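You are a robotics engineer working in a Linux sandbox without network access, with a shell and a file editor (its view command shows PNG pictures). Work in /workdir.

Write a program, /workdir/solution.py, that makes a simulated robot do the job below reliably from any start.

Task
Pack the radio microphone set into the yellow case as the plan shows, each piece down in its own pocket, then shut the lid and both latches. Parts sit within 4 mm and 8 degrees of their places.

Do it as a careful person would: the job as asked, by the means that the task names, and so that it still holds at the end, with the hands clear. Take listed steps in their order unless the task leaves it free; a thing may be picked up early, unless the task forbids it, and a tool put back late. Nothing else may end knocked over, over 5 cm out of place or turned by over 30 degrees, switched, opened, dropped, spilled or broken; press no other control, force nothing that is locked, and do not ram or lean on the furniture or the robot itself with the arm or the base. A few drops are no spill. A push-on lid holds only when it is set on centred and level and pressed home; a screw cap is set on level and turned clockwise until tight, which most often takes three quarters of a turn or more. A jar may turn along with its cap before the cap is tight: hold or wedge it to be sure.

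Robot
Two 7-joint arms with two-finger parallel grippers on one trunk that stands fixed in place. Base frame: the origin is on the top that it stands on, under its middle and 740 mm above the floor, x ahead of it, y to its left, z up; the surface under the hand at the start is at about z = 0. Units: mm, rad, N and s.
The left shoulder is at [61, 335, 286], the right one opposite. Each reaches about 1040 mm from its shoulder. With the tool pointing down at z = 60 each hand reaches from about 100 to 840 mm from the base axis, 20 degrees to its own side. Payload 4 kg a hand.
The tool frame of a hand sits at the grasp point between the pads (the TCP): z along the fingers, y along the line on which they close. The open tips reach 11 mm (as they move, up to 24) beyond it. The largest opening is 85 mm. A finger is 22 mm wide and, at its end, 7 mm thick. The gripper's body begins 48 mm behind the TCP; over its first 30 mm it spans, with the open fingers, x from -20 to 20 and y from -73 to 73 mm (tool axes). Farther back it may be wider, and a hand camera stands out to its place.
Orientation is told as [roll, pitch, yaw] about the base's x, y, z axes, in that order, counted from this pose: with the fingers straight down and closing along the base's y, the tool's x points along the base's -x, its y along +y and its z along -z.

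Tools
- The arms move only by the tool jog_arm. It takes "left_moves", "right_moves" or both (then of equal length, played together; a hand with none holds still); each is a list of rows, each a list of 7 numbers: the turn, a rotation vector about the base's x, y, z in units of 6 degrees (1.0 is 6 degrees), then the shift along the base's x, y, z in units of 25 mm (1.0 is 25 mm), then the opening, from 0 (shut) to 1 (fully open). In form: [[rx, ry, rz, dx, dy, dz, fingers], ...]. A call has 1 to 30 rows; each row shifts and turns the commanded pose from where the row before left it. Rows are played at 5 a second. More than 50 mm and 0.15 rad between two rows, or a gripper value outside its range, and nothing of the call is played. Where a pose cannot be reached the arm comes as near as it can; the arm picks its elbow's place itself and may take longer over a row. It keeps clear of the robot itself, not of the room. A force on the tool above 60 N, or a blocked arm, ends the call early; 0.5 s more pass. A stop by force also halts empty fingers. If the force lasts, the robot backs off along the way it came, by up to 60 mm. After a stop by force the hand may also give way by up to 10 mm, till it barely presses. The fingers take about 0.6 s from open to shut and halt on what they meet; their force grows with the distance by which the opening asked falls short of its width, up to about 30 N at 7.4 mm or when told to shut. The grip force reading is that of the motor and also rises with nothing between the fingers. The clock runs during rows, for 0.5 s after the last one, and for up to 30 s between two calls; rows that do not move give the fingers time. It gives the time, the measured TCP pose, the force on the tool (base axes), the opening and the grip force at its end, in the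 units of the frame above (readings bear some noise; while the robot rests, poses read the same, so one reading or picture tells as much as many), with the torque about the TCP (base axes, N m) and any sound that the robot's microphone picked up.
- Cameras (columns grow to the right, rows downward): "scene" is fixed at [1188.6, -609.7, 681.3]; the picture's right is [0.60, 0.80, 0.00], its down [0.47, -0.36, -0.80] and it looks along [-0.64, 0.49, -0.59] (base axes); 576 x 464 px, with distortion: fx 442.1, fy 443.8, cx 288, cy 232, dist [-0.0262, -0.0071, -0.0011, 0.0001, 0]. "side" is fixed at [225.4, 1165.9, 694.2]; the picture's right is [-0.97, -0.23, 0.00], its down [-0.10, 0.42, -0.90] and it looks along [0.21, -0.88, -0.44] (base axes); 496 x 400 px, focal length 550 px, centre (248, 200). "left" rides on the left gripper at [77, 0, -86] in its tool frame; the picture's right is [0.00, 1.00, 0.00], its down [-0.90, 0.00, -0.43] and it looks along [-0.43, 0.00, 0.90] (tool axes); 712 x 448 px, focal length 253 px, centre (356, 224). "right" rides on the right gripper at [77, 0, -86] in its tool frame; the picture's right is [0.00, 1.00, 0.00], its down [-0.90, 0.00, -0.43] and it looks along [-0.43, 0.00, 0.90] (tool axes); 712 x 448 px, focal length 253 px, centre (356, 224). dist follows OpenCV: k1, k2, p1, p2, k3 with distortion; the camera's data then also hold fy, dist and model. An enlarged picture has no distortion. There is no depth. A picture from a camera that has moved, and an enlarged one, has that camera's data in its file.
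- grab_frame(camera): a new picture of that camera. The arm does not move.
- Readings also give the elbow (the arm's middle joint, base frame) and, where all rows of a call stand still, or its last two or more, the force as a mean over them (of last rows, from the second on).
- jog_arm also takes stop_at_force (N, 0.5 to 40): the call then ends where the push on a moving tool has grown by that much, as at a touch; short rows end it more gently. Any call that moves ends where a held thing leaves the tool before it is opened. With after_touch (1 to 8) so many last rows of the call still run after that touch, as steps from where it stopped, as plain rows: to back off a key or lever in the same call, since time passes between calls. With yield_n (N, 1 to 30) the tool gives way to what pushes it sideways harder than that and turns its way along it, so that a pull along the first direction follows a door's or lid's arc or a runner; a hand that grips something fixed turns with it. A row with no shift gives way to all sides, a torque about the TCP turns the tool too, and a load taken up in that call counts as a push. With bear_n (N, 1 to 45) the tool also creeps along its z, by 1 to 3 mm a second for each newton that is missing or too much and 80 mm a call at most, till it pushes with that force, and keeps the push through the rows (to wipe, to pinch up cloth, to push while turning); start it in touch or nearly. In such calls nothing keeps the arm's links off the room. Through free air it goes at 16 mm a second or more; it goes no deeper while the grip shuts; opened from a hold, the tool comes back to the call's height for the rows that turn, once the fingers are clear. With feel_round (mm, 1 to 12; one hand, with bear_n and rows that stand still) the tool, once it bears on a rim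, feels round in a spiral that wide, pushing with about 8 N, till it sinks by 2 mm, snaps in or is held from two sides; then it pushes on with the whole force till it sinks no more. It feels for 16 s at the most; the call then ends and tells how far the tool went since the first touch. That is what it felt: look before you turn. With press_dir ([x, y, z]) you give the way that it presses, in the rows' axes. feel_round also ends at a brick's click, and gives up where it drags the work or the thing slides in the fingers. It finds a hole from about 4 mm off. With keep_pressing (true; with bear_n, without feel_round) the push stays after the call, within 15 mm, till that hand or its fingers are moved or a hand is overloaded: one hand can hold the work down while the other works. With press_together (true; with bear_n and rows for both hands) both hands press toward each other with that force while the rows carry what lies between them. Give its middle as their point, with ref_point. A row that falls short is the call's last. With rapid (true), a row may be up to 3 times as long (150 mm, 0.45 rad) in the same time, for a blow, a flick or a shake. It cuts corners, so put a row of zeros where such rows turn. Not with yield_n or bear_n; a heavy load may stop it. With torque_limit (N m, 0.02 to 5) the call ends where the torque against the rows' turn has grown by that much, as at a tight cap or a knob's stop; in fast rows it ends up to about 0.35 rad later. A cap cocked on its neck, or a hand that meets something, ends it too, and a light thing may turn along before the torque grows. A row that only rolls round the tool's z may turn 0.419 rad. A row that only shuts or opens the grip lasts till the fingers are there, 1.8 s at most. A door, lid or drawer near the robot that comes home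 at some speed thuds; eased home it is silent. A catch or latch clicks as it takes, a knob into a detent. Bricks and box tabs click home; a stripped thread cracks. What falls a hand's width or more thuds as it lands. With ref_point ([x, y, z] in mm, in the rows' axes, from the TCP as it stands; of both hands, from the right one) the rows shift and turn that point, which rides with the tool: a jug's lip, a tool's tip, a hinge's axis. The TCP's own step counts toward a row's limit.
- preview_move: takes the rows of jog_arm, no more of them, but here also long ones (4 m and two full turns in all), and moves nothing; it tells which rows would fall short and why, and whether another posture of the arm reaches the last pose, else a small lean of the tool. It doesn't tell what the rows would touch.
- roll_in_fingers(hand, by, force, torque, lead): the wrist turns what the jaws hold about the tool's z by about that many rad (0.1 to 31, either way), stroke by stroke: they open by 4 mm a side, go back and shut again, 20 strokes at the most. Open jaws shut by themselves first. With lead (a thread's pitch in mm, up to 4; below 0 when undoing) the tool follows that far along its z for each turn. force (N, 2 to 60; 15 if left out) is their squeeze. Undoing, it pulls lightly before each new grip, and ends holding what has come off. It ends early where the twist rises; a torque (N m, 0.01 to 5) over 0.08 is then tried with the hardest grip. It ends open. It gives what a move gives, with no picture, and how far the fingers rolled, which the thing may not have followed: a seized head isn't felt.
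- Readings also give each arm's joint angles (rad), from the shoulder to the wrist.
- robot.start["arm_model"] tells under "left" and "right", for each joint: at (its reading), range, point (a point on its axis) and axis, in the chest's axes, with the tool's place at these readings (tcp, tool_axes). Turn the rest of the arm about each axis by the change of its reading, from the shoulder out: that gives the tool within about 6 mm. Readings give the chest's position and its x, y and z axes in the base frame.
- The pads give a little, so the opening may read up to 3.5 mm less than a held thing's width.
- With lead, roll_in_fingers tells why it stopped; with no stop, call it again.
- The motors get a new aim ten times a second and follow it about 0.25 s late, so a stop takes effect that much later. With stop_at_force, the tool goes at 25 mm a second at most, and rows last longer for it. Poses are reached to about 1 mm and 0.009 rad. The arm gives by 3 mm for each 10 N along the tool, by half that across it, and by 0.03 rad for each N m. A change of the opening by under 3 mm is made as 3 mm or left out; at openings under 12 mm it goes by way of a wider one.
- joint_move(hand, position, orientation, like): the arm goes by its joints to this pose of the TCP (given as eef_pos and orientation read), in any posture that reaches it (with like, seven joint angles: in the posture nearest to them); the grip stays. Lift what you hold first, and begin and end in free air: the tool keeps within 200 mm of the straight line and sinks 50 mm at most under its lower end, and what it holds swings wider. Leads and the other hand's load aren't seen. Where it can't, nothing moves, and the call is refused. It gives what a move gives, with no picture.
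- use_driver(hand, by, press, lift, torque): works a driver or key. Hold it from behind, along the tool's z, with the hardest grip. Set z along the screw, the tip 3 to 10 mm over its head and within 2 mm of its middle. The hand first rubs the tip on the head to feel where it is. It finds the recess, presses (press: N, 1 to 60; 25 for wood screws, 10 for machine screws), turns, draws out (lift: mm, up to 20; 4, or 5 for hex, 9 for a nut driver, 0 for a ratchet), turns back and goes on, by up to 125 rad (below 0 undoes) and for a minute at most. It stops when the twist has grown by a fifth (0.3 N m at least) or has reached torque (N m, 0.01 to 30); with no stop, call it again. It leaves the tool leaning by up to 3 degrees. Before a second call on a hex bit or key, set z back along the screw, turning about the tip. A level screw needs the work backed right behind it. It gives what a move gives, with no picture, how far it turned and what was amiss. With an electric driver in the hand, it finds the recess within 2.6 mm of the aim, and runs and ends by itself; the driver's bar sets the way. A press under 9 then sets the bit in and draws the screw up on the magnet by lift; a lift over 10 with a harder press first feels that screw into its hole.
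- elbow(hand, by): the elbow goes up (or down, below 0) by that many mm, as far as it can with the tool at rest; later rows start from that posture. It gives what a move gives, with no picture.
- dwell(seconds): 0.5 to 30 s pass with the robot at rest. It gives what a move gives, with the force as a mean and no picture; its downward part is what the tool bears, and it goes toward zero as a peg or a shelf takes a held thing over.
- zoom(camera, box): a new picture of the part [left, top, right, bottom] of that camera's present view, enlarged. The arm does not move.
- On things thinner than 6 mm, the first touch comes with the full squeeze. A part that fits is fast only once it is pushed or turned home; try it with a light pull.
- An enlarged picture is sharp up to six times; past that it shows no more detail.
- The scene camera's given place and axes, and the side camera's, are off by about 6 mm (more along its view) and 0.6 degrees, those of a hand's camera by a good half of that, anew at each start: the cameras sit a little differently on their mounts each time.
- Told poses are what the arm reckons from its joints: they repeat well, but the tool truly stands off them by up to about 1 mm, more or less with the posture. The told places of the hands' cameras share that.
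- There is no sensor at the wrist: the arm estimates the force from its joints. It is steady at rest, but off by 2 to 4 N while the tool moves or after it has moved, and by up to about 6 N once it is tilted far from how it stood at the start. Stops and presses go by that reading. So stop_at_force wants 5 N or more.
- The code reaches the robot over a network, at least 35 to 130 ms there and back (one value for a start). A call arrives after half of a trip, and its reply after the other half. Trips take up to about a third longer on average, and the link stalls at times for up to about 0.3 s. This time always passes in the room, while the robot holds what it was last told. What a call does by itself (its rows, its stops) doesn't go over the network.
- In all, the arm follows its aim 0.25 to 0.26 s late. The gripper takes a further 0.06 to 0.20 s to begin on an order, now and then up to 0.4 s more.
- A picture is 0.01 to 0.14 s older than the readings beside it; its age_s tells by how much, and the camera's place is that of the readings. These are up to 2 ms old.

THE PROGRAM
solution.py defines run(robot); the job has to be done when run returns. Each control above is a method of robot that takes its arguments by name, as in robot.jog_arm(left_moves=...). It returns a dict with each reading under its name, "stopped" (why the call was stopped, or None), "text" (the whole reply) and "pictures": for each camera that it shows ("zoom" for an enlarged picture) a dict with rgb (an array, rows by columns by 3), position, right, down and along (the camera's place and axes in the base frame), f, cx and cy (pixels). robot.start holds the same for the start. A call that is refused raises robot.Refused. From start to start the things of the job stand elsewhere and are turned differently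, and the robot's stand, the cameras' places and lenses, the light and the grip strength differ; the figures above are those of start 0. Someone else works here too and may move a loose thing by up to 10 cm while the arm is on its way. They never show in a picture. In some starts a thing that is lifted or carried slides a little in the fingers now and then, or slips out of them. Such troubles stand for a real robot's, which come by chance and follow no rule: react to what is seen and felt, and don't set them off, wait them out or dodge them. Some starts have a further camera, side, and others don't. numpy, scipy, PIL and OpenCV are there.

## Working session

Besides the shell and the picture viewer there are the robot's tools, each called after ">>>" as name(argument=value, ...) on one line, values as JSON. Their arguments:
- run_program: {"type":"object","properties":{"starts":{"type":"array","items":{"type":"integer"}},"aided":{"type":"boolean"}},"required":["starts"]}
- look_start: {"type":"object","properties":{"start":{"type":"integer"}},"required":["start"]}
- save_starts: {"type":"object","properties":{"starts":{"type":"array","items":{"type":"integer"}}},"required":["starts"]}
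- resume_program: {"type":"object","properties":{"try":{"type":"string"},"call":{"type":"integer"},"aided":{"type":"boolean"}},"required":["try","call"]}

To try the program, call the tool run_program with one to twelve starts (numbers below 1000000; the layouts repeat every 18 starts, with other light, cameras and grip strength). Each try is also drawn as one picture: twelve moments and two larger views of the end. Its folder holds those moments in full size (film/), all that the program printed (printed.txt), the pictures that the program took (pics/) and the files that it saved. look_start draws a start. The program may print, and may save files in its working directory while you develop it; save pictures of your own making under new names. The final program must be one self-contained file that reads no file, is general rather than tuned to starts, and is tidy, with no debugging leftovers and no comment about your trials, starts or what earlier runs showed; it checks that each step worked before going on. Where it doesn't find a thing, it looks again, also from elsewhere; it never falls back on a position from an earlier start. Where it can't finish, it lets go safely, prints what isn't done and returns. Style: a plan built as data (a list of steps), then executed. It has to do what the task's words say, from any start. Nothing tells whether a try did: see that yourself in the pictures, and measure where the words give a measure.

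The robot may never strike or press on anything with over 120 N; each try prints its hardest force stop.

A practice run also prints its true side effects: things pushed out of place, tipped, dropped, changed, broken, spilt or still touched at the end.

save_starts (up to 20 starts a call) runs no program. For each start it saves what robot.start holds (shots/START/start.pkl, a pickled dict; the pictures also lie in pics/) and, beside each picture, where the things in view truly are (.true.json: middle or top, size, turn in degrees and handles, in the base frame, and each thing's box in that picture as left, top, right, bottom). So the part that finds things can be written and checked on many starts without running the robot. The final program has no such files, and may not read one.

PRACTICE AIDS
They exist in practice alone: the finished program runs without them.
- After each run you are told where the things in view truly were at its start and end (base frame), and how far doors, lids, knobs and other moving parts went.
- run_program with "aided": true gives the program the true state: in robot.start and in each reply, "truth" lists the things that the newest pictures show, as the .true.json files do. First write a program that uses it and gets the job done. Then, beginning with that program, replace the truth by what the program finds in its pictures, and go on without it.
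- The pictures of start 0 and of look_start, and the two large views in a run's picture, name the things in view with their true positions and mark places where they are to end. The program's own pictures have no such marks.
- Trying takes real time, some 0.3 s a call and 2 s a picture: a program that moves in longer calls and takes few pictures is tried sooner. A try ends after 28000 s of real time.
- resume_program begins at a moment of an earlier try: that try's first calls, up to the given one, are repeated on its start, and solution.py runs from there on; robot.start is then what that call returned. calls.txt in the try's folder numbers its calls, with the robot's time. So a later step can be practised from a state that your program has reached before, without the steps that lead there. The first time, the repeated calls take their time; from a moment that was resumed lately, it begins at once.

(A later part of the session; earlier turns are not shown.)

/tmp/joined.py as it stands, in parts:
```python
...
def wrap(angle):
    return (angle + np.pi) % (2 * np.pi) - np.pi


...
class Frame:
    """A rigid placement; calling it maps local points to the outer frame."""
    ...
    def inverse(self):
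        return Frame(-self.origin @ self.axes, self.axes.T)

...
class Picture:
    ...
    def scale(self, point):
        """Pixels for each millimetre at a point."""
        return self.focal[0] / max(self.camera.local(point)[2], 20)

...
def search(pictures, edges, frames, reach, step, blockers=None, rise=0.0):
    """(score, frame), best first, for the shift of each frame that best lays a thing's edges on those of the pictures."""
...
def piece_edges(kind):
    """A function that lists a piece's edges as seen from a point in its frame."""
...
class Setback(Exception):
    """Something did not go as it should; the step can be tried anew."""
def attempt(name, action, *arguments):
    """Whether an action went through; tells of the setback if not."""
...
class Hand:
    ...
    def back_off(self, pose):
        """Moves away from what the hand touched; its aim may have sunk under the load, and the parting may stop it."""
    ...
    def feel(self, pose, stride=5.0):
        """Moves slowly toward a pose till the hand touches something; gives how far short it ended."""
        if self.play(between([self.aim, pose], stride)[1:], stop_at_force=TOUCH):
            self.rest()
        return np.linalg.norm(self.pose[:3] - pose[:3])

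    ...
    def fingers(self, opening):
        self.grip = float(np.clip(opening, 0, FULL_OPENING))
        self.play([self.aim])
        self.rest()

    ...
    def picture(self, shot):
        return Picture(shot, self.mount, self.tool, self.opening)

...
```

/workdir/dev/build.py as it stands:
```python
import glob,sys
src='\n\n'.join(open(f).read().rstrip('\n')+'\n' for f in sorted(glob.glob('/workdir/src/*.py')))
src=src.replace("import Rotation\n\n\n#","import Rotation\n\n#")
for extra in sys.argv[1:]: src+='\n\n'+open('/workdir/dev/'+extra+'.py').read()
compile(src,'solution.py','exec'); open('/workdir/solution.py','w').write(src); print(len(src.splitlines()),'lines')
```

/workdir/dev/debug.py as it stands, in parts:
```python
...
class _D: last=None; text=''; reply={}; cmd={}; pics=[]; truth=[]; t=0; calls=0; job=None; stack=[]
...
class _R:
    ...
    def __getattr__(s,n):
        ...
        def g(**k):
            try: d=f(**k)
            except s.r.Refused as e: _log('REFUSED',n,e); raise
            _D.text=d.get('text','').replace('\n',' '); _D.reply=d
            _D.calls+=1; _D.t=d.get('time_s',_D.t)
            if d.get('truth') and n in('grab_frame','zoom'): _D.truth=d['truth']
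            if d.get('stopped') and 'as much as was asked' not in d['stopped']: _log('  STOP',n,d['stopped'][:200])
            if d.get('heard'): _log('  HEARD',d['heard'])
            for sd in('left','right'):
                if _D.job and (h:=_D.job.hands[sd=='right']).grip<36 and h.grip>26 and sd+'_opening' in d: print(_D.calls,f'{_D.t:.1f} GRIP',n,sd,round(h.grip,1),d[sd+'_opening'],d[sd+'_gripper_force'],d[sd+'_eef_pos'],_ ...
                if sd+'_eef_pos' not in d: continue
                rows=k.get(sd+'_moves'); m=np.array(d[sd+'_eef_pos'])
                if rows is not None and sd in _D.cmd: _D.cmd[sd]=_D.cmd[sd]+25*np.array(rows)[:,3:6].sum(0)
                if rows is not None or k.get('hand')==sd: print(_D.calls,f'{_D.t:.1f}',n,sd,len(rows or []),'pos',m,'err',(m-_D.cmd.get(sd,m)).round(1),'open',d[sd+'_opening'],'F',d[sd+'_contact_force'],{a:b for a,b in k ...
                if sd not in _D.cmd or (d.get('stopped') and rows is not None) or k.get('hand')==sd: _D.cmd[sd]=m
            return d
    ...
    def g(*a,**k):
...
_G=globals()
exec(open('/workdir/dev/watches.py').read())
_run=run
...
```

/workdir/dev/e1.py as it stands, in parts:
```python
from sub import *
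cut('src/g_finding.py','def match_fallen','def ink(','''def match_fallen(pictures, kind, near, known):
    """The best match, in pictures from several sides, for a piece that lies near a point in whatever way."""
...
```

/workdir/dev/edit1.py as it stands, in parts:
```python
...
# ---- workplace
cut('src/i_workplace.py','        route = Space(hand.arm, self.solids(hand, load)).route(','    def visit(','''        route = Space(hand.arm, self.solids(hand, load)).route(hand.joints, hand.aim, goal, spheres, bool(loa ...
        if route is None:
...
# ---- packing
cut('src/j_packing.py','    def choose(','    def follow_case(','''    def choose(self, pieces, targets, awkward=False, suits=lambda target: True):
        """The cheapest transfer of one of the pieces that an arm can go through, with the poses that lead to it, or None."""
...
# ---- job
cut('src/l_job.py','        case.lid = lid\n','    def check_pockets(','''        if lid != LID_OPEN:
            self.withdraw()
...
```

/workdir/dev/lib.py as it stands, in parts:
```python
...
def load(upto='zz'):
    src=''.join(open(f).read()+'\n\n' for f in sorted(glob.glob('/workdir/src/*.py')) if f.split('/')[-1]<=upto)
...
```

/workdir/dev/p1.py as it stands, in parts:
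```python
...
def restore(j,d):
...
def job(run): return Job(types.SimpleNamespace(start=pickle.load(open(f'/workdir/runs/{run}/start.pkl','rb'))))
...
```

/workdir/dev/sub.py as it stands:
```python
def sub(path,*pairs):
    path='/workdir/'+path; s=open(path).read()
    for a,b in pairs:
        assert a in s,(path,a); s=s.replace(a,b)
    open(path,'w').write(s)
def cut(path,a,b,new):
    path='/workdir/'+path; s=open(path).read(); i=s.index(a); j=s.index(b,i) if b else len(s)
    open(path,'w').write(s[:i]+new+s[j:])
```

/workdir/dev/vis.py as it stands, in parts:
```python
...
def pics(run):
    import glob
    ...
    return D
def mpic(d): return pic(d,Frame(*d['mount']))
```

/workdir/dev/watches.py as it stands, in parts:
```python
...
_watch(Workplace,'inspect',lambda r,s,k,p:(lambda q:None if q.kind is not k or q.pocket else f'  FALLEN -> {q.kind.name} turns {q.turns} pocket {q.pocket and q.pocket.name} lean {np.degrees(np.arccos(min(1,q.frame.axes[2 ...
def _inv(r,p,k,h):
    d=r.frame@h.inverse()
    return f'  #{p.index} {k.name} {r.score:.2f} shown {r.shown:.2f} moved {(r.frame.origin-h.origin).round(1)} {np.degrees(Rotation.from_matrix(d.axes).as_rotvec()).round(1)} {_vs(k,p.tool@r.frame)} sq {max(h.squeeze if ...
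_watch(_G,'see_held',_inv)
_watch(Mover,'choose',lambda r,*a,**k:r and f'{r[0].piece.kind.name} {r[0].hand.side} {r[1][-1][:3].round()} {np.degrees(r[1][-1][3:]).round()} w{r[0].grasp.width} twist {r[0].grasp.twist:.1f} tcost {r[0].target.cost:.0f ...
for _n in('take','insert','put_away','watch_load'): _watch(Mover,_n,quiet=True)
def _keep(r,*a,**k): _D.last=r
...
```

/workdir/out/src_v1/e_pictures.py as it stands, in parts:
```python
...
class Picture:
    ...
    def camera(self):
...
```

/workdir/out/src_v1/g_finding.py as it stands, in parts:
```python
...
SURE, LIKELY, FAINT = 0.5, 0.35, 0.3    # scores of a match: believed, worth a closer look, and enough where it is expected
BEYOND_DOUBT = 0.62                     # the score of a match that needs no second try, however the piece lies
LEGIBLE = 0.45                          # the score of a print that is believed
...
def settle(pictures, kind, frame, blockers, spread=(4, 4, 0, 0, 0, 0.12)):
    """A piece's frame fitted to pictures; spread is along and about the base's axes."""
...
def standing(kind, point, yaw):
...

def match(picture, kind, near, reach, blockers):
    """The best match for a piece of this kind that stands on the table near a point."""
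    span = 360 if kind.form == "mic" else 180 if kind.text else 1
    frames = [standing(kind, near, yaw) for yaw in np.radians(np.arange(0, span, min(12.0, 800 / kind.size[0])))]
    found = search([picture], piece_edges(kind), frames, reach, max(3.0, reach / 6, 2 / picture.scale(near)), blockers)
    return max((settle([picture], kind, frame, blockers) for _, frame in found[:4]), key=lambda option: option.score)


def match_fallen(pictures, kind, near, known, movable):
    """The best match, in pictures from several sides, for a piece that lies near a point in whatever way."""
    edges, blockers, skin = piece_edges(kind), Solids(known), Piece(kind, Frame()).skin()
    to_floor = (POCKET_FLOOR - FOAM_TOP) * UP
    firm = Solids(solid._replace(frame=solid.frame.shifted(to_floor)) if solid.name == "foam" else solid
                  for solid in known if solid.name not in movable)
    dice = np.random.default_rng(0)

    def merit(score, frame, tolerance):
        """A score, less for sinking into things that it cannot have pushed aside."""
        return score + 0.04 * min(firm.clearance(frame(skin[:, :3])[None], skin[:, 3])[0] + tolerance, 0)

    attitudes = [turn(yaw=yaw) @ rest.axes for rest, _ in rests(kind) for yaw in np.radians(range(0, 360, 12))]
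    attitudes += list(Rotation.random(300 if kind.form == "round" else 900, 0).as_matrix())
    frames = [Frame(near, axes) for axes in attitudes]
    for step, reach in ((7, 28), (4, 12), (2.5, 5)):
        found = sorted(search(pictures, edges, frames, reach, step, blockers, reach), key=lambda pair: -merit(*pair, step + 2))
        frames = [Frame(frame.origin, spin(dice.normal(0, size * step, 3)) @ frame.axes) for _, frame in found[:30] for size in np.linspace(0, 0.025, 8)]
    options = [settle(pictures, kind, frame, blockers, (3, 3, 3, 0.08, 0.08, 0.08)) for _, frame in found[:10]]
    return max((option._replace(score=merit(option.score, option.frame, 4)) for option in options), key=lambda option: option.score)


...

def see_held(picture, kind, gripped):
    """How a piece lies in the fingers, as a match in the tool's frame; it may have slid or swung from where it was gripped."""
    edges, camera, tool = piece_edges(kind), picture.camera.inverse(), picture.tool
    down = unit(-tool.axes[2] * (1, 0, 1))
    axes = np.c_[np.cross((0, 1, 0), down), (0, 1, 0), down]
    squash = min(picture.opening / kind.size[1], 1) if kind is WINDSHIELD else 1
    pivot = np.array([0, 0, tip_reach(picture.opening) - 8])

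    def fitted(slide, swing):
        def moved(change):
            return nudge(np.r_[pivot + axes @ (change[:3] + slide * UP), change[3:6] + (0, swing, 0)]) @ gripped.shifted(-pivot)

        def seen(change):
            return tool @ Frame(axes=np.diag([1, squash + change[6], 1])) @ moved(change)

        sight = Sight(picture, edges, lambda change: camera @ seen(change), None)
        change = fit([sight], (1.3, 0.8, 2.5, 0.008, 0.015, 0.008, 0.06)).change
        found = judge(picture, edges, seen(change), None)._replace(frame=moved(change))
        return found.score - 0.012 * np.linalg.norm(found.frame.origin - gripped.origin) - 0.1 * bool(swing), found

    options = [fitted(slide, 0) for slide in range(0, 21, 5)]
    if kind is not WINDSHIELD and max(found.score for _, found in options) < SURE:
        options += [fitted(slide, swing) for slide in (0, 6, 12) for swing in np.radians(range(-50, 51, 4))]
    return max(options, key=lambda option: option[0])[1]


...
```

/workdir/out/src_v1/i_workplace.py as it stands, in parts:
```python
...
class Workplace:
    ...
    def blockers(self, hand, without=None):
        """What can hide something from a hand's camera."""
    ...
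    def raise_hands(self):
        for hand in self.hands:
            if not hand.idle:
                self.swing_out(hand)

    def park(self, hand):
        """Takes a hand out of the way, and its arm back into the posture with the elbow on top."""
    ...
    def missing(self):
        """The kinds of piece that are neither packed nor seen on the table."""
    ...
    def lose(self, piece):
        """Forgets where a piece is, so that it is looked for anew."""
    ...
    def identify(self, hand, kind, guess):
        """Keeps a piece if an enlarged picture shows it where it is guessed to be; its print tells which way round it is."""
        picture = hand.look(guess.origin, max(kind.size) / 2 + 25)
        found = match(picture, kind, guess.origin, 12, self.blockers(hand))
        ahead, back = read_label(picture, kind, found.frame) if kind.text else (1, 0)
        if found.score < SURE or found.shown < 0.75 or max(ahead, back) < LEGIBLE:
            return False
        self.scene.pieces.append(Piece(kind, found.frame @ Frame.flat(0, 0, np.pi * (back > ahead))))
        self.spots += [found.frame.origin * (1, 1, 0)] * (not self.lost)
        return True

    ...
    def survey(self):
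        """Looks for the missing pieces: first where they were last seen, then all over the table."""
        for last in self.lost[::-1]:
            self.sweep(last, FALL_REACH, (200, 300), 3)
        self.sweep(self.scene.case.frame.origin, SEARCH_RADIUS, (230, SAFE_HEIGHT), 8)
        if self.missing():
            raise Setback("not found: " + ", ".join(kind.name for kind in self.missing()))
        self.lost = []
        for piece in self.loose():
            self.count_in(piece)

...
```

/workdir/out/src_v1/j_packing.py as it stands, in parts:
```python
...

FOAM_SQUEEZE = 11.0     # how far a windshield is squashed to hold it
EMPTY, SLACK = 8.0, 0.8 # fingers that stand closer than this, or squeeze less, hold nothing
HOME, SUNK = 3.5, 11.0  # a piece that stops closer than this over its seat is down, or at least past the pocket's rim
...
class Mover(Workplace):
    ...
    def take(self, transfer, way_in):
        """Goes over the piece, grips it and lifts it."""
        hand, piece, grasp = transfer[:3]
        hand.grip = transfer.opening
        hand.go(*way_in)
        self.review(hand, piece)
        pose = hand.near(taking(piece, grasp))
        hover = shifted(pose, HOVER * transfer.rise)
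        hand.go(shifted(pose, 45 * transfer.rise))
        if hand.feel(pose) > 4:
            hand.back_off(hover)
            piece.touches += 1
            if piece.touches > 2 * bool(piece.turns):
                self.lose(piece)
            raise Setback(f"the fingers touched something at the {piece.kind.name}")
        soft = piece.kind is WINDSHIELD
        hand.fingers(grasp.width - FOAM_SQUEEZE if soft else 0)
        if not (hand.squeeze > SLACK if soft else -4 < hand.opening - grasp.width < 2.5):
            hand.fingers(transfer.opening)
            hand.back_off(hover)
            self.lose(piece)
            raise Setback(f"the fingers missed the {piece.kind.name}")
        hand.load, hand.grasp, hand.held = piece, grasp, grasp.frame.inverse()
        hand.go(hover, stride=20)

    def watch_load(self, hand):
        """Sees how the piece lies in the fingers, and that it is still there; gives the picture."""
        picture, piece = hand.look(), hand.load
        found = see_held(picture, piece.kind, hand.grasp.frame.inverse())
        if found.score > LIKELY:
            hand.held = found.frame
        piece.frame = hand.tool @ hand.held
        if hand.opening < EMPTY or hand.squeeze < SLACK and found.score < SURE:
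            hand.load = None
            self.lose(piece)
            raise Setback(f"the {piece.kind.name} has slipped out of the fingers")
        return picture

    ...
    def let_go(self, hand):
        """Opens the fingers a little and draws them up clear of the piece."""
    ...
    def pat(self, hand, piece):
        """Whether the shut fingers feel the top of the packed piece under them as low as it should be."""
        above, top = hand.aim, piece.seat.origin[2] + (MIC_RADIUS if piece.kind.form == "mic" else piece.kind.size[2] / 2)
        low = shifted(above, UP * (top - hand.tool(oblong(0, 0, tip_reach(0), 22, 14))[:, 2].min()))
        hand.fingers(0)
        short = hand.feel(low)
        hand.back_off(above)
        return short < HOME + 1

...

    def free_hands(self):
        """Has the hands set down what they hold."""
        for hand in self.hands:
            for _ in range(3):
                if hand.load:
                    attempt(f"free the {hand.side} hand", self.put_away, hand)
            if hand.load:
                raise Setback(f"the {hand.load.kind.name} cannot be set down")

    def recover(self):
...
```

```bash
cd /workdir/dev; cat > edit2.py <<'E'
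from sub import *
sub('src/j_packing.py',
('FOAM_SQUEEZE = 11.0     # how far a windshield is squashed to hold it\n',''),
('''        soft = piece.kind is WINDSHIELD
        hand.fingers(grasp.width - FOAM_SQUEEZE if soft else 0)
        if not (hand.squeeze > SLACK if soft else -4 < hand.opening - grasp.width < 2.5):
''','''        hand.fingers(0)
        if not (EMPTY if piece.kind is WINDSHIELD else grasp.width - 4) < hand.opening < grasp.width + 2.5:
'''),
('see_held(picture, piece.kind, hand.grasp.frame.inverse())','see_held(picture, piece.kind, hand.grasp)'),
('''    def free_hands(self):
''','''    def put_down(self, hand):
        """Lowers the piece that a hand holds onto whatever is right under it, and lets it go there."""
        piece, above = hand.load, hand.aim
        if hand.feel(np.r_[above[:2], 15, above[3:]]) < HOME:
            hand.back_off(above)
            raise Setback(f"there is nothing to set the {piece.kind.name} down on")
        piece.frame = hand.tool @ hand.held
        self.lose(piece)
        self.let_go(hand)

    def free_hands(self):
'''),
('''                raise Setback(f"the {hand.load.kind.name} cannot be set down")
''','''                self.put_down(hand)
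'''))
sub('src/l_job.py',
('''        for hand in self.hands:
            if hand.load:
                hand.feel(np.r_[hand.aim[:2], 20, hand.aim[3:]])
                attempt("let go", self.let_go, hand)
''','''        attempt("free the hands", self.free_hands)
'''))
sub('src/g_finding.py',
('def see_held(picture, kind, gripped):','def see_held(picture, kind, grasp):'),
('''    edges, camera, tool = piece_edges(kind), picture.camera.inverse(), picture.tool
''','''    edges, camera, tool, gripped = piece_edges(kind), picture.camera.inverse(), picture.tool, grasp.frame.inverse()
'''),
('min(picture.opening / kind.size[1], 1)','min(picture.opening / grasp.width, 1)'))
sub('src/i_workplace.py',
('''        found = match(picture, kind, guess.origin, 12, self.blockers(hand))
''','''        found = match(picture, kind, guess.origin, 55 if kind.form == "mic" else 12, self.blockers(hand))
'''),
('''        if found.score < SURE or found.shown < 0.75 or max(ahead, back) < LEGIBLE:
''','''        if found.score < (SURE if kind.text else BEYOND_DOUBT) or found.shown < 0.75 or max(ahead, back) < LEGIBLE:
'''),
('''        if self.missing():
            raise Setback("not found: " + ", ".join(kind.name for kind in self.missing()))
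''','''        missing = self.missing()
        if missing:
            # a microphone that was seen back to front would cover its neighbour, so these are looked for anew
            self.scene.pieces = [piece for piece in self.scene.pieces if piece.pocket or piece.kind.form != "mic"]
            raise Setback("not found: " + ", ".join(kind.name for kind in missing))
'''))
sub('dev/watches.py',("def _inv(r,p,k,h):\n","def _inv(r,p,k,h):\n    h=h.frame.inverse()\n"),("'put_away','watch_load'","'put_away','watch_load','put_down'"))
sub('dev/debug.py',("(h:=_D.job.hands[sd=='right']).grip<36 and h.grip>26","(h:=_D.job.hands[sd=='right']).load and h.load.kind is WINDSHIELD"))
E
python edit2.py; sed -n '/^def search/,/^def locate/p' ../src/e_pictures.py; cat > q4.py <<'E'
from p1 import *
import glob
for run in sorted(glob.glob('/workdir/runs/02[2-7]_*')):
    run=run.split('/')[-1]
    try: D=pickle.load(open(f'/workdir/runs/{run}/pics.pkl','rb')); j=job(run)
    except Exception as e: continue
    for i,d in enumerate(D):
        if d['tag']!='identify' or not d['truth']: continue
        d['rgb']=cv2.imdecode(d['jpg'],1); P=mpic(d)
        nxt=D[i+1]['state']['pieces'] if i+1<len(D) else []
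        if len(nxt)!=len(d['state']['pieces'])+1 or 'microphone' not in nxt[-1][0]: continue
        kind=RED_MIC if 'red' in nxt[-1][0] else BLUE_MIC; h=restore(j,d); g=Frame(*nxt[-1][1]); t0=time.time()
        m=match(P,kind,g.origin+(5,-4,0),55,j.blockers(h))
        print(run,i,kind.name,round(m.score,2),round(m.shown,2),(m.frame.origin-g.origin).round(1),round(np.degrees(wrap(m.frame.yaw-g.yaw)),1),round(time.time()-t0,1))
E
python q4.py
```

```text
def search(pictures, edges, frames, reach, step, blockers=None, rise=0.0):
    """(score, frame), best first, for the shift of each frame that best lays a thing's edges on those of the pictures."""
    level = np.arange(-reach, reach + 1e-6, step)
    shifts, found = lattice(level, level, np.arange(-rise, rise + 1e-6, step)), []
    for frame in frames:
        scores = np.mean([shift_scores(picture, edges, frame, shifts, step, blockers) for picture in pictures], axis=0)
        found.append((scores.max(), frame.shifted(shifts[np.argmax(scores)])))
    return sorted(found, key=lambda pair: -pair[0])


def locate(pictures, marks, around, reach, swing=np.pi, step=8.0):
022_start36 12 red microphone 0.85 1.0 [-0. -0.  0.] -0.0 0.7
022_start36 19 blue microphone 0.61 0.95 [ 22.2 -22.7  -0. ] 178.6 0.7
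022_start38 11 red microphone 0.57 1.0 [-21.5  23.1   0. ] -180.0 0.7
022_start38 18 blue microphone 0.57 1.0 [ 21.9 -25.2   0. ] 178.2 0.7
022_start39 11 red microphone 0.61 1.0 [-3.5  3.3  0. ] -0.0 0.7
022_start39 13 blue microphone 0.6 1.0 [ 2.9 -3.5 -0. ] -0.0 0.7
022_start40 11 red microphone 0.58 1.0 [-4.2  4.3 -0. ] 0.0 0.7
022_start40 13 blue microphone 0.85 0.96 [ 0.1 -0.1  0. ] 0.0 0.7
022_start42 11 red microphone 0.57 1.0 [-3.2  5.3  0. ] -0.0 0.7
022_start42 18 blue microphone 0.58 1.0 [ 3.7 -3.4  0. ] 0.1 0.7
022_start45 12 blue microphone 0.58 0.88 [ 4.9 -4.3 -0. ] -0.0 0.6
022_start45 21 red microphone 0.54 1.0 [-22.8  22.5  -0. ] -176.5 0.7
022_start48 11 red microphone 0.59 1.0 [-3.   3.9 -0. ] -0.0 0.6
022_start48 13 blue microphone 0.71 0.89 [ 2.4 -2.9 -0. ] 0.0 0.7
022_start49 11 red microphone 0.59 0.92 [-2.5  4.3 -0. ] -0.1 0.6
022_start49 19 blue microphone 0.75 1.0 [-0.3 -0.1  0. ] 0.3 0.7
022_start50 11 red microphone 0.67 0.86 [-3.1  3.2  0. ] 0.0 0.6
022_start50 13 blue microphone 0.57 1.0 [ 3.5 -3.8 -0. ] -0.0 0.7
022_start52 11 red microphone 0.58 1.0 [-4.2  3.7 -0. ] 0.0 0.7
022_start52 20 blue microphone 0.76 1.0 [-0.4 -0.7 -0. ] 0.8 0.7
022_start53 12 red microphone 0.56 1.0 [-4.7  4.2 -0. ] 0.0 0.7
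022_start53 20 blue microphone 0.88 1.0 [-0.  -0.2 -0. ] 0.2 0.7
023_start45 12 blue microphone 0.57 0.88 [ 4.7 -4.1 -0. ] -0.0 0.7
023_start45 19 red microphone 0.84 1.0 [-0. -0.  0.] -0.0 0.7
024_start0 10 red microphone 0.83 1.0 [-0.3 -0.2 -0. ] -0.3 0.7
024_start0 17 blue microphone 0.6 0.95 [ 22.5 -22.7   0. ] 178.7 0.7
024_start36 10 red microphone 0.85 1.0 [-0. -0.  0.] 0.0 0.6
024_start36 16 blue microphone 0.86 1.0 [ 0.  -0.1 -0. ] 0.1 0.7
024_start45 10 blue microphone 0.58 0.88 [ 5.4 -4.7 -0. ] -0.0 0.6
024_start45 19 red microphone 0.83 1.0 [-0. -0.  0.] -0.0 0.7
024_start47 9 red microphone 0.57 1.0 [-4.   4.3 -0. ] 0.1 0.6
024_start47 10 blue microphone 0.7 0.9 [ 3.3 -2.7 -0. ] 0.0 0.6
024_start48 9 red microphone 0.58 1.0 [-3.9  4.9 -0. ] -0.1 0.6
024_start48 11 blue microphone 0.69 0.89 [ 2.7 -3.3 -0. ] 0.0 0.6
024_start52 9 red microphone 0.57 1.0 [-4.5  4.  -0. ] -0.0 0.6
024_start52 17 blue microphone 0.58 1.0 [ 25.7 -22.3  -0. ] 177.7 0.7
025_start38 9 red microphone 0.56 1.0 [-4.   4.3  0. ] 0.0 0.6
025_start38 17 blue microphone 0.58 1.0 [ 2.4 -2.8 -0. ] 0.0 0.7
025_start41 9 red microphone 0.58 1.0 [-4.4  4.7 -0. ] -0.0 0.7
025_start41 19 blue microphone 0.58 1.0 [ 5.2 -4.7 -0. ] -0.1 0.7
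025_start46 9 red microphone 0.87 0.83 [-0. -0.  0.] -0.0 0.6
025_start46 18 blue microphone 0.86 0.82 [-0.1 -0.   0. ] 0.1 0.6
025_start51 10 blue microphone 0.73 0.8 [ 3.2 -2.9  0. ] 0.0 0.6
025_start51 23 red microphone 0.58 1.0 [-23.6  23.5   0. ] 179.7 0.7
027_start109 10 red microphone 0.58 1.0 [-4.2  3.5 -0. ] 0.1 0.7
027_start109 15 blue microphone 0.76 1.0 [-0.1 -0.2 -0. ] 0.2 0.7
027_start112 9 red microphone 0.58 1.0 [-4.   3.9 -0. ] -0.0 0.7
027_start112 11 blue microphone 0.65 0.95 [ 3.  -3.3 -0. ] 0.0 0.7
027_start113 9 red microphone 0.58 1.0 [-3.9  4.2 -0. ] -0.0 0.7
027_start113 11 blue microphone 0.5 0.84 [ 5.1 -4.5 -0. ] 0.1 0.6
```

```bash
cd /workdir/dev; cat > edit3.py <<'E'
from sub import *
cut('src/g_finding.py','def match(picture, kind, near','def match_fallen','''def match(picture, kind, near, reach, blockers):
    """The best match for a piece of this kind that stands on the table near a point."""
    def best(frames, reach):
        found = search([picture], piece_edges(kind), frames, reach, max(3.0, reach / 6, 2 / picture.scale(near)), blockers)
        return max((settle([picture], kind, frame, blockers) for _, frame in found[:4]), key=lambda option: option.score)

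    span = 360 if kind.form == "mic" else 180 if kind.text else 1
    first = best([standing(kind, near, yaw) for yaw in np.radians(np.arange(0, span, min(12.0, 800 / kind.size[0])))], reach)
    if kind.form != "mic":
        return first
    # a microphone's body also fits when it is slid along or turned end for end
    slid = [standing(kind, first.frame((x, 0, 0)), first.frame.yaw + yaw) for x in range(-60, 61, 3) for yaw in (0, np.pi)]
    return max(first, best(slid, 3), key=lambda option: option.score)


''')
sub('src/i_workplace.py',('55 if kind.form == "mic" else 12','12'))
E
python edit3.py; cat > q4.py <<'E'
from p1 import *
import glob
for run in sorted(glob.glob('/workdir/runs/02[2-7]_*')):
    run=run.split('/')[-1]
    try: D=pickle.load(open(f'/workdir/runs/{run}/pics.pkl','rb')); j=job(run)
    except Exception as e: continue
    for i,d in enumerate(D):
        if d['tag']!='identify' or not d['truth']: continue
        d['rgb']=cv2.imdecode(d['jpg'],1); P=mpic(d)
        nxt=D[i+1]['state']['pieces'] if i+1<len(D) else []
        if len(nxt)!=len(d['state']['pieces'])+1 or 'microphone' not in nxt[-1][0]: continue
        kind=RED_MIC if 'red' in nxt[-1][0] else BLUE_MIC; h=restore(j,d); g=Frame(*nxt[-1][1]); t0=time.time(); out=[]
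        for x in (4,-35):
            m=match(P,kind,g((x,3,0)),12,j.blockers(h))
            out+=[round(m.score,2),round(m.shown,2),round(float(np.linalg.norm(m.frame.origin-g.origin)),1),round(np.degrees(wrap(m.frame.yaw-g.yaw))),'|']
        print(run[:3],run[9:],i,*out,round(time.time()-t0,1))
E
python q4.py
```

```text
022 36 12 0.85 1.0 0.0 0 | 0.85 1.0 0.0 0 | 2.1
022 36 19 0.87 1.0 0.0 0 | 0.87 1.0 0.0 0 | 2.1
022 38 11 0.83 1.0 0.0 0 | 0.83 1.0 0.0 0 | 2.0
022 38 18 0.86 1.0 0.0 0 | 0.86 1.0 0.0 0 | 2.1
022 39 11 0.89 1.0 0.0 0 | 0.89 1.0 0.0 0 | 2.0
022 39 13 0.89 1.0 0.0 0 | 0.89 1.0 0.0 0 | 2.1
022 40 11 0.81 1.0 0.0 0 | 0.81 1.0 0.0 0 | 2.0
022 40 13 0.85 0.96 0.0 0 | 0.85 0.96 0.0 0 | 2.0
022 42 11 0.84 1.0 0.0 0 | 0.84 1.0 0.0 0 | 2.0
022 42 18 0.86 1.0 0.0 0 | 0.86 1.0 0.0 0 | 2.1
022 45 12 0.9 0.88 0.0 0 | 0.9 0.88 0.0 0 | 2.0
022 45 21 0.75 1.0 0.0 0 | 0.75 1.0 0.0 0 | 2.1
022 48 11 0.85 1.0 0.0 0 | 0.85 1.0 0.0 0 | 2.0
022 48 13 0.9 0.84 0.0 0 | 0.9 0.84 0.0 0 | 2.0
022 49 11 0.86 0.9 0.0 0 | 0.86 0.9 0.0 0 | 2.0
022 49 19 0.74 1.0 0.0 0 | 0.65 0.92 36.3 176 | 2.1
022 50 11 0.88 0.84 0.0 0 | 0.88 0.84 0.0 0 | 1.9
022 50 13 0.87 1.0 0.0 0 | 0.87 1.0 0.0 0 | 2.1
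022 52 11 0.81 1.0 0.1 0 | 0.81 1.0 0.0 0 | 2.1
022 52 20 0.83 1.0 0.0 0 | 0.83 1.0 0.0 0 | 2.1
022 53 12 0.87 1.0 0.0 0 | 0.87 1.0 0.0 0 | 2.0
022 53 20 0.88 1.0 0.0 0 | 0.88 1.0 0.0 0 | 2.1
023 45 12 0.9 0.88 0.0 0 | 0.9 0.88 0.0 0 | 2.0
023 45 19 0.84 1.0 0.0 0 | 0.84 1.0 0.0 0 | 2.1
024 0 10 0.84 1.0 0.0 0 | 0.84 1.0 0.0 0 | 2.1
024 0 17 0.87 1.0 0.0 0 | 0.87 1.0 0.0 0 | 2.1
024 36 10 0.85 1.0 0.0 0 | 0.85 1.0 0.0 0 | 2.0
024 36 16 0.86 1.0 0.0 0 | 0.86 1.0 0.0 0 | 2.1
024 45 10 0.9 0.88 0.0 0 | 0.9 0.88 0.0 0 | 2.0
024 45 19 0.83 1.0 0.0 0 | 0.83 1.0 0.0 0 | 2.1
024 47 9 0.81 1.0 0.0 0 | 0.81 1.0 0.0 0 | 2.1
024 47 10 0.89 0.9 0.0 0 | 0.89 0.9 0.0 0 | 2.0
024 48 9 0.84 1.0 0.0 0 | 0.84 1.0 0.0 0 | 2.0
024 48 11 0.89 0.88 0.0 0 | 0.89 0.88 0.0 0 | 2.0
024 52 9 0.81 1.0 0.0 0 | 0.81 1.0 0.0 0 | 2.1
024 52 17 0.8 1.0 0.0 0 | 0.8 1.0 0.0 0 | 2.2
025 38 9 0.83 1.0 0.0 0 | 0.83 1.0 0.0 0 | 2.2
025 38 17 0.85 1.0 0.0 0 | 0.85 1.0 0.0 0 | 2.3
025 41 9 0.85 1.0 0.0 0 | 0.85 1.0 0.0 0 | 2.2
025 41 19 0.88 1.0 0.0 0 | 0.87 1.0 0.1 0 | 2.2
025 46 9 0.87 0.83 0.0 0 | 0.87 0.83 0.0 0 | 2.0
025 46 18 0.86 0.82 0.0 0 | 0.86 0.82 0.0 0 | 2.1
025 51 10 0.91 0.78 0.0 0 | 0.91 0.78 0.0 0 | 2.1
025 51 23 0.84 1.0 0.0 0 | 0.84 1.0 0.0 0 | 2.3
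027 109 10 0.84 1.0 0.0 0 | 0.84 1.0 0.0 0 | 2.2
027 109 15 0.76 1.0 0.0 0 | 0.65 0.9 33.2 176 | 2.2
027 112 9 0.83 1.0 0.0 0 | 0.83 1.0 0.0 0 | 2.1
027 112 11 0.89 0.93 0.0 0 | 0.89 0.93 0.0 0 | 2.1
027 113 9 0.84 1.0 0.0 0 | 0.84 1.0 0.0 0 | 2.1
027 113 11 0.78 0.67 46.8 -180 | 0.78 0.67 46.8 -180 | 2.0
```

```bash
cd /workdir/dev; python - <<'E'
from sub import *
sub('src/g_finding.py',('''    slid = [standing(kind, first.frame((x, 0, 0)), first.frame.yaw + yaw) for x in range(-60, 61, 3) for yaw in (0, np.pi)]
''','''    slid = [standing(kind, first.frame((x, 0, 0)), first.frame.yaw + yaw)
            for x in range(-60, 61, 4) for yaw in np.radians([0, 176, 180, 184])]
'''))
E
python q4.py | awk '$6>0.5 || $11>0.5 || $4<0.78'; python build.py debug; python fake.py "[4]" | tail -3
```

```text
022 45 21 0.75 1.0 0.0 0 | 0.75 1.0 0.0 0 | 2.8
022 49 19 0.74 1.0 0.0 0 | 0.74 1.0 0.0 0 | 2.9
027 109 15 0.76 1.0 0.0 0 | 0.76 1.0 0.0 0 | 2.7
027 113 11 0.78 0.67 46.8 -180 | 0.78 0.67 46.8 -180 | 2.4
2565 lines
4 True hone:r-25 hone:l-2 ield:l-12 ield:r0 pter:r12  tin:l0 iver:r0 cell:r0 cell:r0 pack:r0 pack:r0 LID0 hold r[-70.  40.] hold r[70. 40.] 641s cpu 11
```

>>> run_program(starts=[112,113,111,117], aided=true)

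```text
start 112: the program ran to its end; ended at 976 s after 636 calls; force stops 0; side effects: none; picture: runs/029_start112/film.png
truly, at the start (base frame, mm): yellow case middle [391.0, -94.0, 31.0], turned 134.0 degrees; radio receiver middle [643.0, -338.0, 32.0], turned 126.0 degrees; mains adapter middle [-40.0, 157.0, 28.0], turned -146.0 degrees; lapel tin middle [146.0, -9.0, 26.0], turned 7.0 degrees; red belt pack middle [234.0, 83.0, 33.0], turned 49.0 degrees; blue belt pack middle [736.0, -270.0, 33.0], turned 108.0 degrees; spare cell middle [636.0, -83.0, 29.0], turned -63.0 degrees; spare cell middle [100.0, 135.0, 29.0], turned 142.0 degrees; windshield middle [503.0, -358.0, 30.0], turned 1.0 degrees; windshield middle [176.0, 164.0, 30.0], turned -52.0 degrees; red vocal microphone middle [761.0, -183.0, 19.0], turned -45.0 degrees; blue vocal microphone middle [323.0, 233.0, 19.0], turned 132.0 degrees; yellow case lid middle [260.0, -221.0, 183.0], turned to 100.0 degrees (shut 0.0, open 100.0); yellow case right latch middle [442.0, 96.0, 23.0], turned to 70.0 degrees (shut 0.0, open 70.0); yellow case left latch middle [582.0, -47.0, 23.0], turned to 70.0 degrees (shut 0.0, open 70.0); packing plan middle [442.0, -584.0, 133.0], turned 137.0 degrees
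truly, at the end (base frame, mm): yellow case middle [391.0, -93.0, 31.0], turned 134.0 degrees; radio receiver middle [389.0, -199.0, 58.0], turned 134.0 degrees; mains adapter middle [304.0, -114.0, 54.0], turned 134.0 degrees; lapel tin middle [253.0, -59.0, 52.0], turned 133.0 degrees; red belt pack middle [454.0, -189.0, 59.0], turned 134.0 degrees; blue belt pack middle [400.0, -132.0, 59.0], turned 134.0 degrees; spare cell middle [346.0, -78.0, 55.0], turned 135.0 degrees; spare cell middle [300.0, -32.0, 55.0], turned 134.0 degrees; windshield middle [533.0, -120.0, 56.0], turned 133.0 degrees; windshield middle [330.0, 11.0, 56.0], turned 173.0 degrees; red vocal microphone middle [440.0, -102.0, 54.0], turned -46.0 degrees; blue vocal microphone middle [422.0, -6.0, 54.0], turned 134.0 degrees; packing plan middle [442.0, -584.0, 133.0], turned 137.0 degrees
truly, parts that move: yellow case lid turns from 0 (shut) to 100 (open) degrees: 100 at the start, -0 to 100 on the way, -0 at the end; yellow case right latch turns from 0 (shut) to 70 (open) degrees: 70 at the start, -0 to 70 on the way, 0 at the end; yellow case left latch turns from 0 (shut) to 70 (open) degrees: 70 at the start, 0 to 70 on the way, 0 at the end
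The set is packed, and the lid and both latches are shut.

start 113: the program ran to its end; ended at 951 s after 632 calls; force stops 0; side effects: none; picture: runs/029_start113/film.png
truly, at the start (base frame, mm): yellow case middle [431.0, -134.0, 31.0], turned 135.0 degrees; radio receiver middle [582.0, -405.0, 32.0], turned 77.0 degrees; mains adapter middle [186.0, -42.0, 28.0], turned -126.0 degrees; lapel tin middle [108.0, 47.0, 26.0], turned 3.0 degrees; red belt pack middle [229.0, 24.0, 33.0], turned 126.0 degrees; blue belt pack middle [800.0, -347.0, 33.0], turned 26.0 degrees; spare cell middle [645.0, -246.0, 29.0], turned 64.0 degrees; spare cell middle [438.0, 117.0, 29.0], turned -118.0 degrees; windshield middle [564.0, -28.0, 30.0], turned 125.0 degrees; windshield middle [231.0, 205.0, 30.0], turned -134.0 degrees; red vocal microphone middle [793.0, -235.0, 19.0], turned -47.0 degrees; blue vocal microphone middle [330.0, 211.0, 19.0], turned 137.0 degrees; yellow case lid middle [302.0, -263.0, 183.0], turned to 100.0 degrees (shut 0.0, open 100.0); yellow case right latch middle [480.0, 56.0, 23.0], turned to 70.0 degrees (shut 0.0, open 70.0); yellow case left latch middle [622.0, -85.0, 23.0], turned to 70.0 degrees (shut 0.0, open 70.0); packing plan middle [460.0, -635.0, 133.0], turned 138.0 degrees
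truly, at the end (base frame, mm): yellow case middle [431.0, -134.0, 31.0], turned 135.0 degrees; radio receiver middle [431.0, -241.0, 58.0], turned 135.0 degrees; mains adapter middle [344.0, -155.0, 54.0], turned 135.0 degrees; lapel tin middle [294.0, -103.0, 52.0], turned 135.0 degrees; red belt pack middle [495.0, -229.0, 59.0], turned 135.0 degrees; blue belt pack middle [441.0, -173.0, 59.0], turned 135.0 degrees; spare cell middle [386.0, -121.0, 55.0], turned 136.0 degrees; spare cell middle [339.0, -74.0, 55.0], turned 135.0 degrees; windshield middle [369.0, -29.0, 56.0], turned -99.0 degrees; windshield middle [575.0, -159.0, 56.0], turned 91.0 degrees; red vocal microphone middle [481.0, -143.0, 54.0], turned -45.0 degrees; blue vocal microphone middle [462.0, -47.0, 54.0], turned 136.0 degrees; packing plan middle [460.0, -635.0, 133.0], turned 138.0 degrees
truly, parts that move: yellow case lid turns from 0 (shut) to 100 (open) degrees: 100 at the start, -0 to 100 on the way, -0 at the end; yellow case right latch turns from 0 (shut) to 70 (open) degrees: 70 at the start, -0 to 70 on the way, 0 at the end; yellow case left latch turns from 0 (shut) to 70 (open) degrees: 70 at the start, 0 to 70 on the way, 0 at the end
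park a hand: the right hand has no clear way
park a hand: the right hand has no clear way
The set is packed, and the lid and both latches are shut.

start 111: the program ran to its end; ended at 1055 s after 699 calls; force stops 0; side effects: none; picture: runs/029_start111/film.png
truly, at the start (base frame, mm): yellow case middle [396.0, -99.0, 31.0], turned 135.0 degrees; radio receiver middle [759.0, -381.0, 32.0], turned -180.0 degrees; lapel tin middle [249.0, 125.0, 26.0], turned 95.0 degrees; red belt pack middle [187.0, 76.0, 33.0], turned -73.0 degrees; blue belt pack middle [585.0, -221.0, 33.0], turned 81.0 degrees; spare cell middle [525.0, -293.0, 29.0], turned 94.0 degrees; spare cell middle [152.0, 263.0, 29.0], turned -71.0 degrees; windshield middle [686.0, -263.0, 30.0], turned 28.0 degrees; windshield middle [127.0, 127.0, 30.0], turned 5.0 degrees; red vocal microphone middle [760.0, -207.0, 19.0], turned -44.0 degrees; blue vocal microphone middle [318.0, 241.0, 19.0], turned 129.0 degrees; yellow case lid middle [267.0, -228.0, 183.0], turned to 100.0 degrees (shut 0.0, open 100.0); yellow case right latch middle [445.0, 91.0, 23.0], turned to 70.0 degrees (shut 0.0, open 70.0); packing plan middle [442.0, -516.0, 133.0], turned 134.0 degrees; yellow case left latch middle [586.0, -50.0, 23.0], turned to 70.0 degrees (shut 0.0, open 70.0)
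truly, at the end (base frame, mm): yellow case middle [396.0, -99.0, 31.0], turned 135.0 degrees; radio receiver middle [395.0, -205.0, 58.0], turned 135.0 degrees; mains adapter middle [309.0, -121.0, 54.0], turned 135.0 degrees; lapel tin middle [258.0, -69.0, 52.0], turned 136.0 degrees; red belt pack middle [459.0, -193.0, 59.0], turned 135.0 degrees; blue belt pack middle [405.0, -139.0, 59.0], turned 135.0 degrees; spare cell middle [305.0, -38.0, 55.0], turned 135.0 degrees; spare cell middle [350.0, -85.0, 55.0], turned 135.0 degrees; windshield middle [539.0, -122.0, 56.0], turned -102.0 degrees; windshield middle [332.0, 6.0, 56.0], turned 134.0 degrees; red vocal microphone middle [446.0, -106.0, 54.0], turned -45.0 degrees; blue vocal microphone middle [427.0, -12.0, 54.0], turned 135.0 degrees; packing plan middle [442.0, -516.0, 133.0], turned 134.0 degrees
truly, parts that move: yellow case lid turns from 0 (shut) to 100 (open) degrees: 100 at the start, -0 to 100 on the way, -0 at the end; yellow case right latch turns from 0 (shut) to 70 (open) degrees: 70 at the start, 0 to 70 on the way, 0 at the end; yellow case left latch turns from 0 (shut) to 70 (open) degrees: 70 at the start, 0 to 70 on the way, 0 at the end
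The set is packed, and the lid and both latches are shut.

start 117: the program ran to its end; ended at 997 s after 658 calls; force stops 0; side effects: none; picture: runs/029_start117/film.png
truly, at the start (base frame, mm): yellow case middle [425.0, -91.0, 31.0], turned 138.0 degrees; radio receiver middle [472.0, -393.0, 32.0], turned 136.0 degrees; mains adapter middle [152.0, -43.0, 28.0], turned 53.0 degrees; lapel tin middle [241.0, 160.0, 26.0], turned -44.0 degrees; red belt pack middle [179.0, 299.0, 33.0], turned -177.0 degrees; blue belt pack middle [583.0, -382.0, 33.0], turned -74.0 degrees; spare cell middle [665.0, -320.0, 29.0], turned 59.0 degrees; spare cell middle [147.0, 58.0, 29.0], turned -55.0 degrees; windshield middle [647.0, -251.0, 30.0], turned 45.0 degrees; windshield middle [248.0, 37.0, 30.0], turned 79.0 degrees; red vocal microphone middle [784.0, -235.0, 19.0], turned -46.0 degrees; blue vocal microphone middle [317.0, 229.0, 19.0], turned 139.0 degrees; yellow case lid middle [302.0, -226.0, 183.0], turned to 100.0 degrees (shut 0.0, open 100.0); yellow case right latch middle [465.0, 101.0, 23.0], turned to 70.0 degrees (shut 0.0, open 70.0); yellow case left latch middle [613.0, -33.0, 23.0], turned to 70.0 degrees (shut 0.0, open 70.0); packing plan middle [430.0, -621.0, 133.0], turned 135.0 degrees
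truly, at the end (base frame, mm): yellow case middle [425.0, -91.0, 31.0], turned 138.0 degrees; radio receiver middle [429.0, -196.0, 58.0], turned 137.0 degrees; mains adapter middle [340.0, -117.0, 54.0], turned 138.0 degrees; lapel tin middle [285.0, -66.0, 52.0], turned 137.0 degrees; red belt pack middle [493.0, -183.0, 59.0], turned 137.0 degrees; blue belt pack middle [436.0, -129.0, 59.0], turned 138.0 degrees; spare cell middle [379.0, -79.0, 55.0], turned 138.0 degrees; spare cell middle [331.0, -35.0, 55.0], turned 138.0 degrees; windshield middle [570.0, -107.0, 56.0], turned 179.0 degrees; red vocal microphone middle [475.0, -96.0, 54.0], turned -42.0 degrees; blue vocal microphone middle [451.0, -2.0, 54.0], turned 138.0 degrees; packing plan middle [430.0, -621.0, 133.0], turned 135.0 degrees
truly, parts that move: yellow case lid turns from 0 (shut) to 100 (open) degrees: 100 at the start, -0 to 100 on the way, -0 at the end; yellow case right latch turns from 0 (shut) to 70 (open) degrees: 70 at the start, 0 to 70 on the way, 0 at the end; yellow case left latch turns from 0 (shut) to 70 (open) degrees: 70 at the start, 0 to 70 on the way, 0 at the end
The set is packed, and the lid and both latches are shut.
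```

```bash
cd /workdir; for s in 112 113 111 117; do echo == $s; grep -E "windshield" runs/029_start$s/log.txt | grep -E "see_held|sits" | cut -c1-170; grep GRIP runs/029_start$s/moves.txt | awk '{print $7,$8}' | sort -n | sed -n '1p;$p' | tr '\n' ';'; grep -E "STOP|SETBACK" runs/029_start$s/log.txt | cut -c1-150; done
```

```text
== 112
[174 299s] see_held   #36 windshield 0.68 shown 0.58 moved [-0.4  2.1  2.5] [-0.1 -0.3 -0. ] err [-0.1 -1.5 -1.9] 51.4 tilt 0 sq 28.7 
[180 304s] see_held   #37 windshield 0.68 shown 0.59 moved [-0.   1.7  1.9] [-0.2 -0.2 -0. ] err [ 0.  -1.1 -1.2] 51.3 tilt 0 sq 28.4 
[189 314s] sits   #38 True windshield 0.84 shown 0.68 [-0.1  1.3  1.3] seat-err [ 0.8 -0.4 -0. ] 51.4 tilt 0 
[209 350s] see_held   #40 windshield 0.79 shown 0.63 moved [ 1.1 -0.1  1.7] [0.3 0.2 0. ] err [ 0.   1.3 -0.9] 0.1 tilt 0 sq 28.5 
[215 355s] see_held   #41 windshield 0.83 shown 0.61 moved [ 1.  -0.3  1.8] [ 0.3 -0.  -0. ] err [-0.1  0.8 -0.6] 0.7 tilt 1 sq 28.7 
[224 365s] sits   #42 True windshield 0.74 shown 0.64 [-0.3 -0.6  1. ] seat-err [ 0.   2.5 -0. ] 1.5 tilt 0 
[465 716s] sits   #72 True windshield 0.69 shown 0.61 [-0.4  0.7  0.1] seat-err [ 2.1  3.4 -0. ] 1.4 tilt 0 
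[465 716s] sits   #72 True windshield 0.81 shown 0.61 [ 0.8  0.5 -0.9] seat-err [1.1 3.6 0. ] 51.4 tilt 0 
23.7 28.3;23.9 29.0;[289 474s]   STOP jog_arm stopped in row 5 (left hand): it sank and bears again, or is held from two sides; the commanded pose is now the measured one
[539 837s]   STOP jog_arm stopped in row 2 (right hand): the held thing left the tool; the commanded pose is now the measured one
[603 924s]   STOP jog_arm stopped in row 2 (right hand): the held thing left the tool; the commanded pose is now the measured one
== 113
[181 295s] see_held   #38 windshield 0.84 shown 0.63 moved [-0.9  1.1  1.4] [ 0.1 -0.3  0. ] err [ 0.7 -0.8 -0.2] -125.8 tilt 0 sq 25.4 
[187 301s] see_held   #39 windshield 0.83 shown 0.61 moved [-0.7  1.3  1.3] [ 0.2 -0.5 -0. ] err [ 0.6 -1.6 -0.6] -125.6 tilt 1 sq 25.8 
[196 311s] sits   #40 True windshield 0.82 shown 0.62 [0.2 0.  0.1] seat-err [ 1.  -1.3  0. ] -125.6 tilt 0 
[212 336s] see_held   #42 windshield 0.72 shown 0.72 moved [-1.1 -0.6  2.1] [ 0.1 -0.5 -0. ] err [-0.7 -0.6 -0.3] 135.3 tilt 1 sq 28.6 
[218 342s] see_held   #43 windshield 0.82 shown 0.71 moved [-1.1 -0.4  2.3] [ 0.  -0.3 -0. ] err [-0.9 -0.4 -0.7] 135.3 tilt 1 sq 28.8 
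[227 352s] sits   #44 True windshield 0.78 shown 0.61 [ 0.5  0.5 -0.3] seat-err [-0.8  0.2  0. ] 134.5 tilt 0 
[458 676s] sits   #73 True windshield 0.82 shown 0.61 [ 0.5  0.  -0.8] seat-err [1.3 0.  0. ] -125.7 tilt 0 
[458 676s] sits   #73 True windshield 0.77 shown 0.61 [ 0.3  0.4 -0. ] seat-err [1.3 2.1 0. ] 134.3 tilt 0 
24.8 28.3;25.6 26.1;[532 798s]   STOP jog_arm stopped in row 2 (right hand): the held thing left the tool; the commanded pose is now the measured one
[597 900s]   STOP jog_arm stopped in row 2 (right hand): the held thing left the tool; the commanded pose is now the measured one
== 111
[185 307s] see_held   #37 windshield 0.82 shown 0.64 moved [ 0.9 -1.1  3.7] [0.5 0.1 0.1] err [ 1.  -1.2 -1.7] 0.7 tilt 0 sq 29.8 
[191 313s] see_held   #38 windshield 0.81 shown 0.62 moved [ 1.4 -1.4  2.8] [0.4 0.2 0.1] err [ 1.7 -1.  -1.2] 1.1 tilt 0 sq 30.5 
[200 322s] sits   #39 True windshield 0.82 shown 0.65 [1.2 0.8 0.5] seat-err [ 2.4 -1.3  0. ] 1.1 tilt 0 
[221 364s] see_held   #41 windshield 0.79 shown 0.59 moved [1.3 0.6 2. ] [-0.   0.2  0. ] err [ 0.9 -0.9 -0.4] -32.0 tilt 1 sq 30.2 
[227 370s] see_held   #42 windshield 0.82 shown 0.58 moved [1.  0.1 2.2] [-0.1  0.   0. ] err [ 0.1 -0.3 -0.6] -32.0 tilt 1 sq 30.5 
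[236 380s] sits   #43 True windshield 0.77 shown 0.62 [-1.3 -0.3  0.1] seat-err [ 0.5 -1.5  0. ] -33.0 tilt 0 
[529 802s] sits   #76 True windshield 0.82 shown 0.62 [-1.5  0.2 -0.8] seat-err [ 0.4 -1.7  0. ] -33.0 tilt 0 
[529 802s] sits   #76 True windshield 0.73 shown 0.61 [ 1.2  0.1 -0.2] seat-err [ 2.1 -0.7  0. ] 1.0 tilt 0 
24.0 30.1;24.9 30.5;[601 914s]   STOP jog_arm stopped in row 2 (right hand): the held thing left the tool; the commanded pose is now the measured one
[666 1015s]   STOP jog_arm stopped in row 3 (right hand): the held thing left the tool; the commanded pose is now the measured one
== 117
[193 331s] see_held   #35 windshield 0.83 shown 0.61 moved [0.  0.  2.2] [-0.3 -0.2 -0. ] err [-1.2 -0.6 -0.7] -69.1 tilt 0 sq 27.8 
[199 337s] see_held   #36 windshield 0.81 shown 0.61 moved [-0.4 -0.3  2.2] [-0.2 -0.4 -0. ] err [-1.1 -0.9 -1. ] -69.6 tilt 0 sq 27.6 
[208 346s] sits   #37 True windshield 0.78 shown 0.64 [ 0.7 -0.5  0.2] seat-err [-0.  -0.7  0. ] -69.3 tilt 0 
[228 384s] see_held   #39 windshield 0.77 shown 0.61 moved [-0.1  1.4  1.9] [0.1 0.3 0. ] err [ 0.7 -0.9 -1.2] -42.2 tilt 1 sq 27.0 
[234 389s] see_held   #40 windshield 0.77 shown 0.59 moved [-0.4  1.5  2. ] [0.1 0.1 0. ] err [ 0.8 -1.5 -0.6] -42.2 tilt 1 sq 27.8 
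[243 399s] sits   #41 True windshield 0.75 shown 0.64 [-0.1 -1.6  0.6] seat-err [-0.6 -2.6  0. ] -41.4 tilt 0 
[479 724s] sits   #70 True windshield 0.78 shown 0.61 [ 0.6 -0.7 -1. ] seat-err [1.9 0.4 0. ] -69.3 tilt 0 
[479 724s] sits   #70 True windshield 0.66 shown 0.61 [ 0.1 -0.5  0.2] seat-err [ 0.1 -1.7  0. ] -41.3 tilt 0 
23.1 26.5;23.9 28.2;[555 847s]   STOP jog_arm stopped in row 2 (right hand): the held thing left the tool; the commanded pose is now the measured one
[622 944s]   STOP jog_arm stopped in row 3 (right hand): the held thing left the tool; the commanded pose is now the measured one
```

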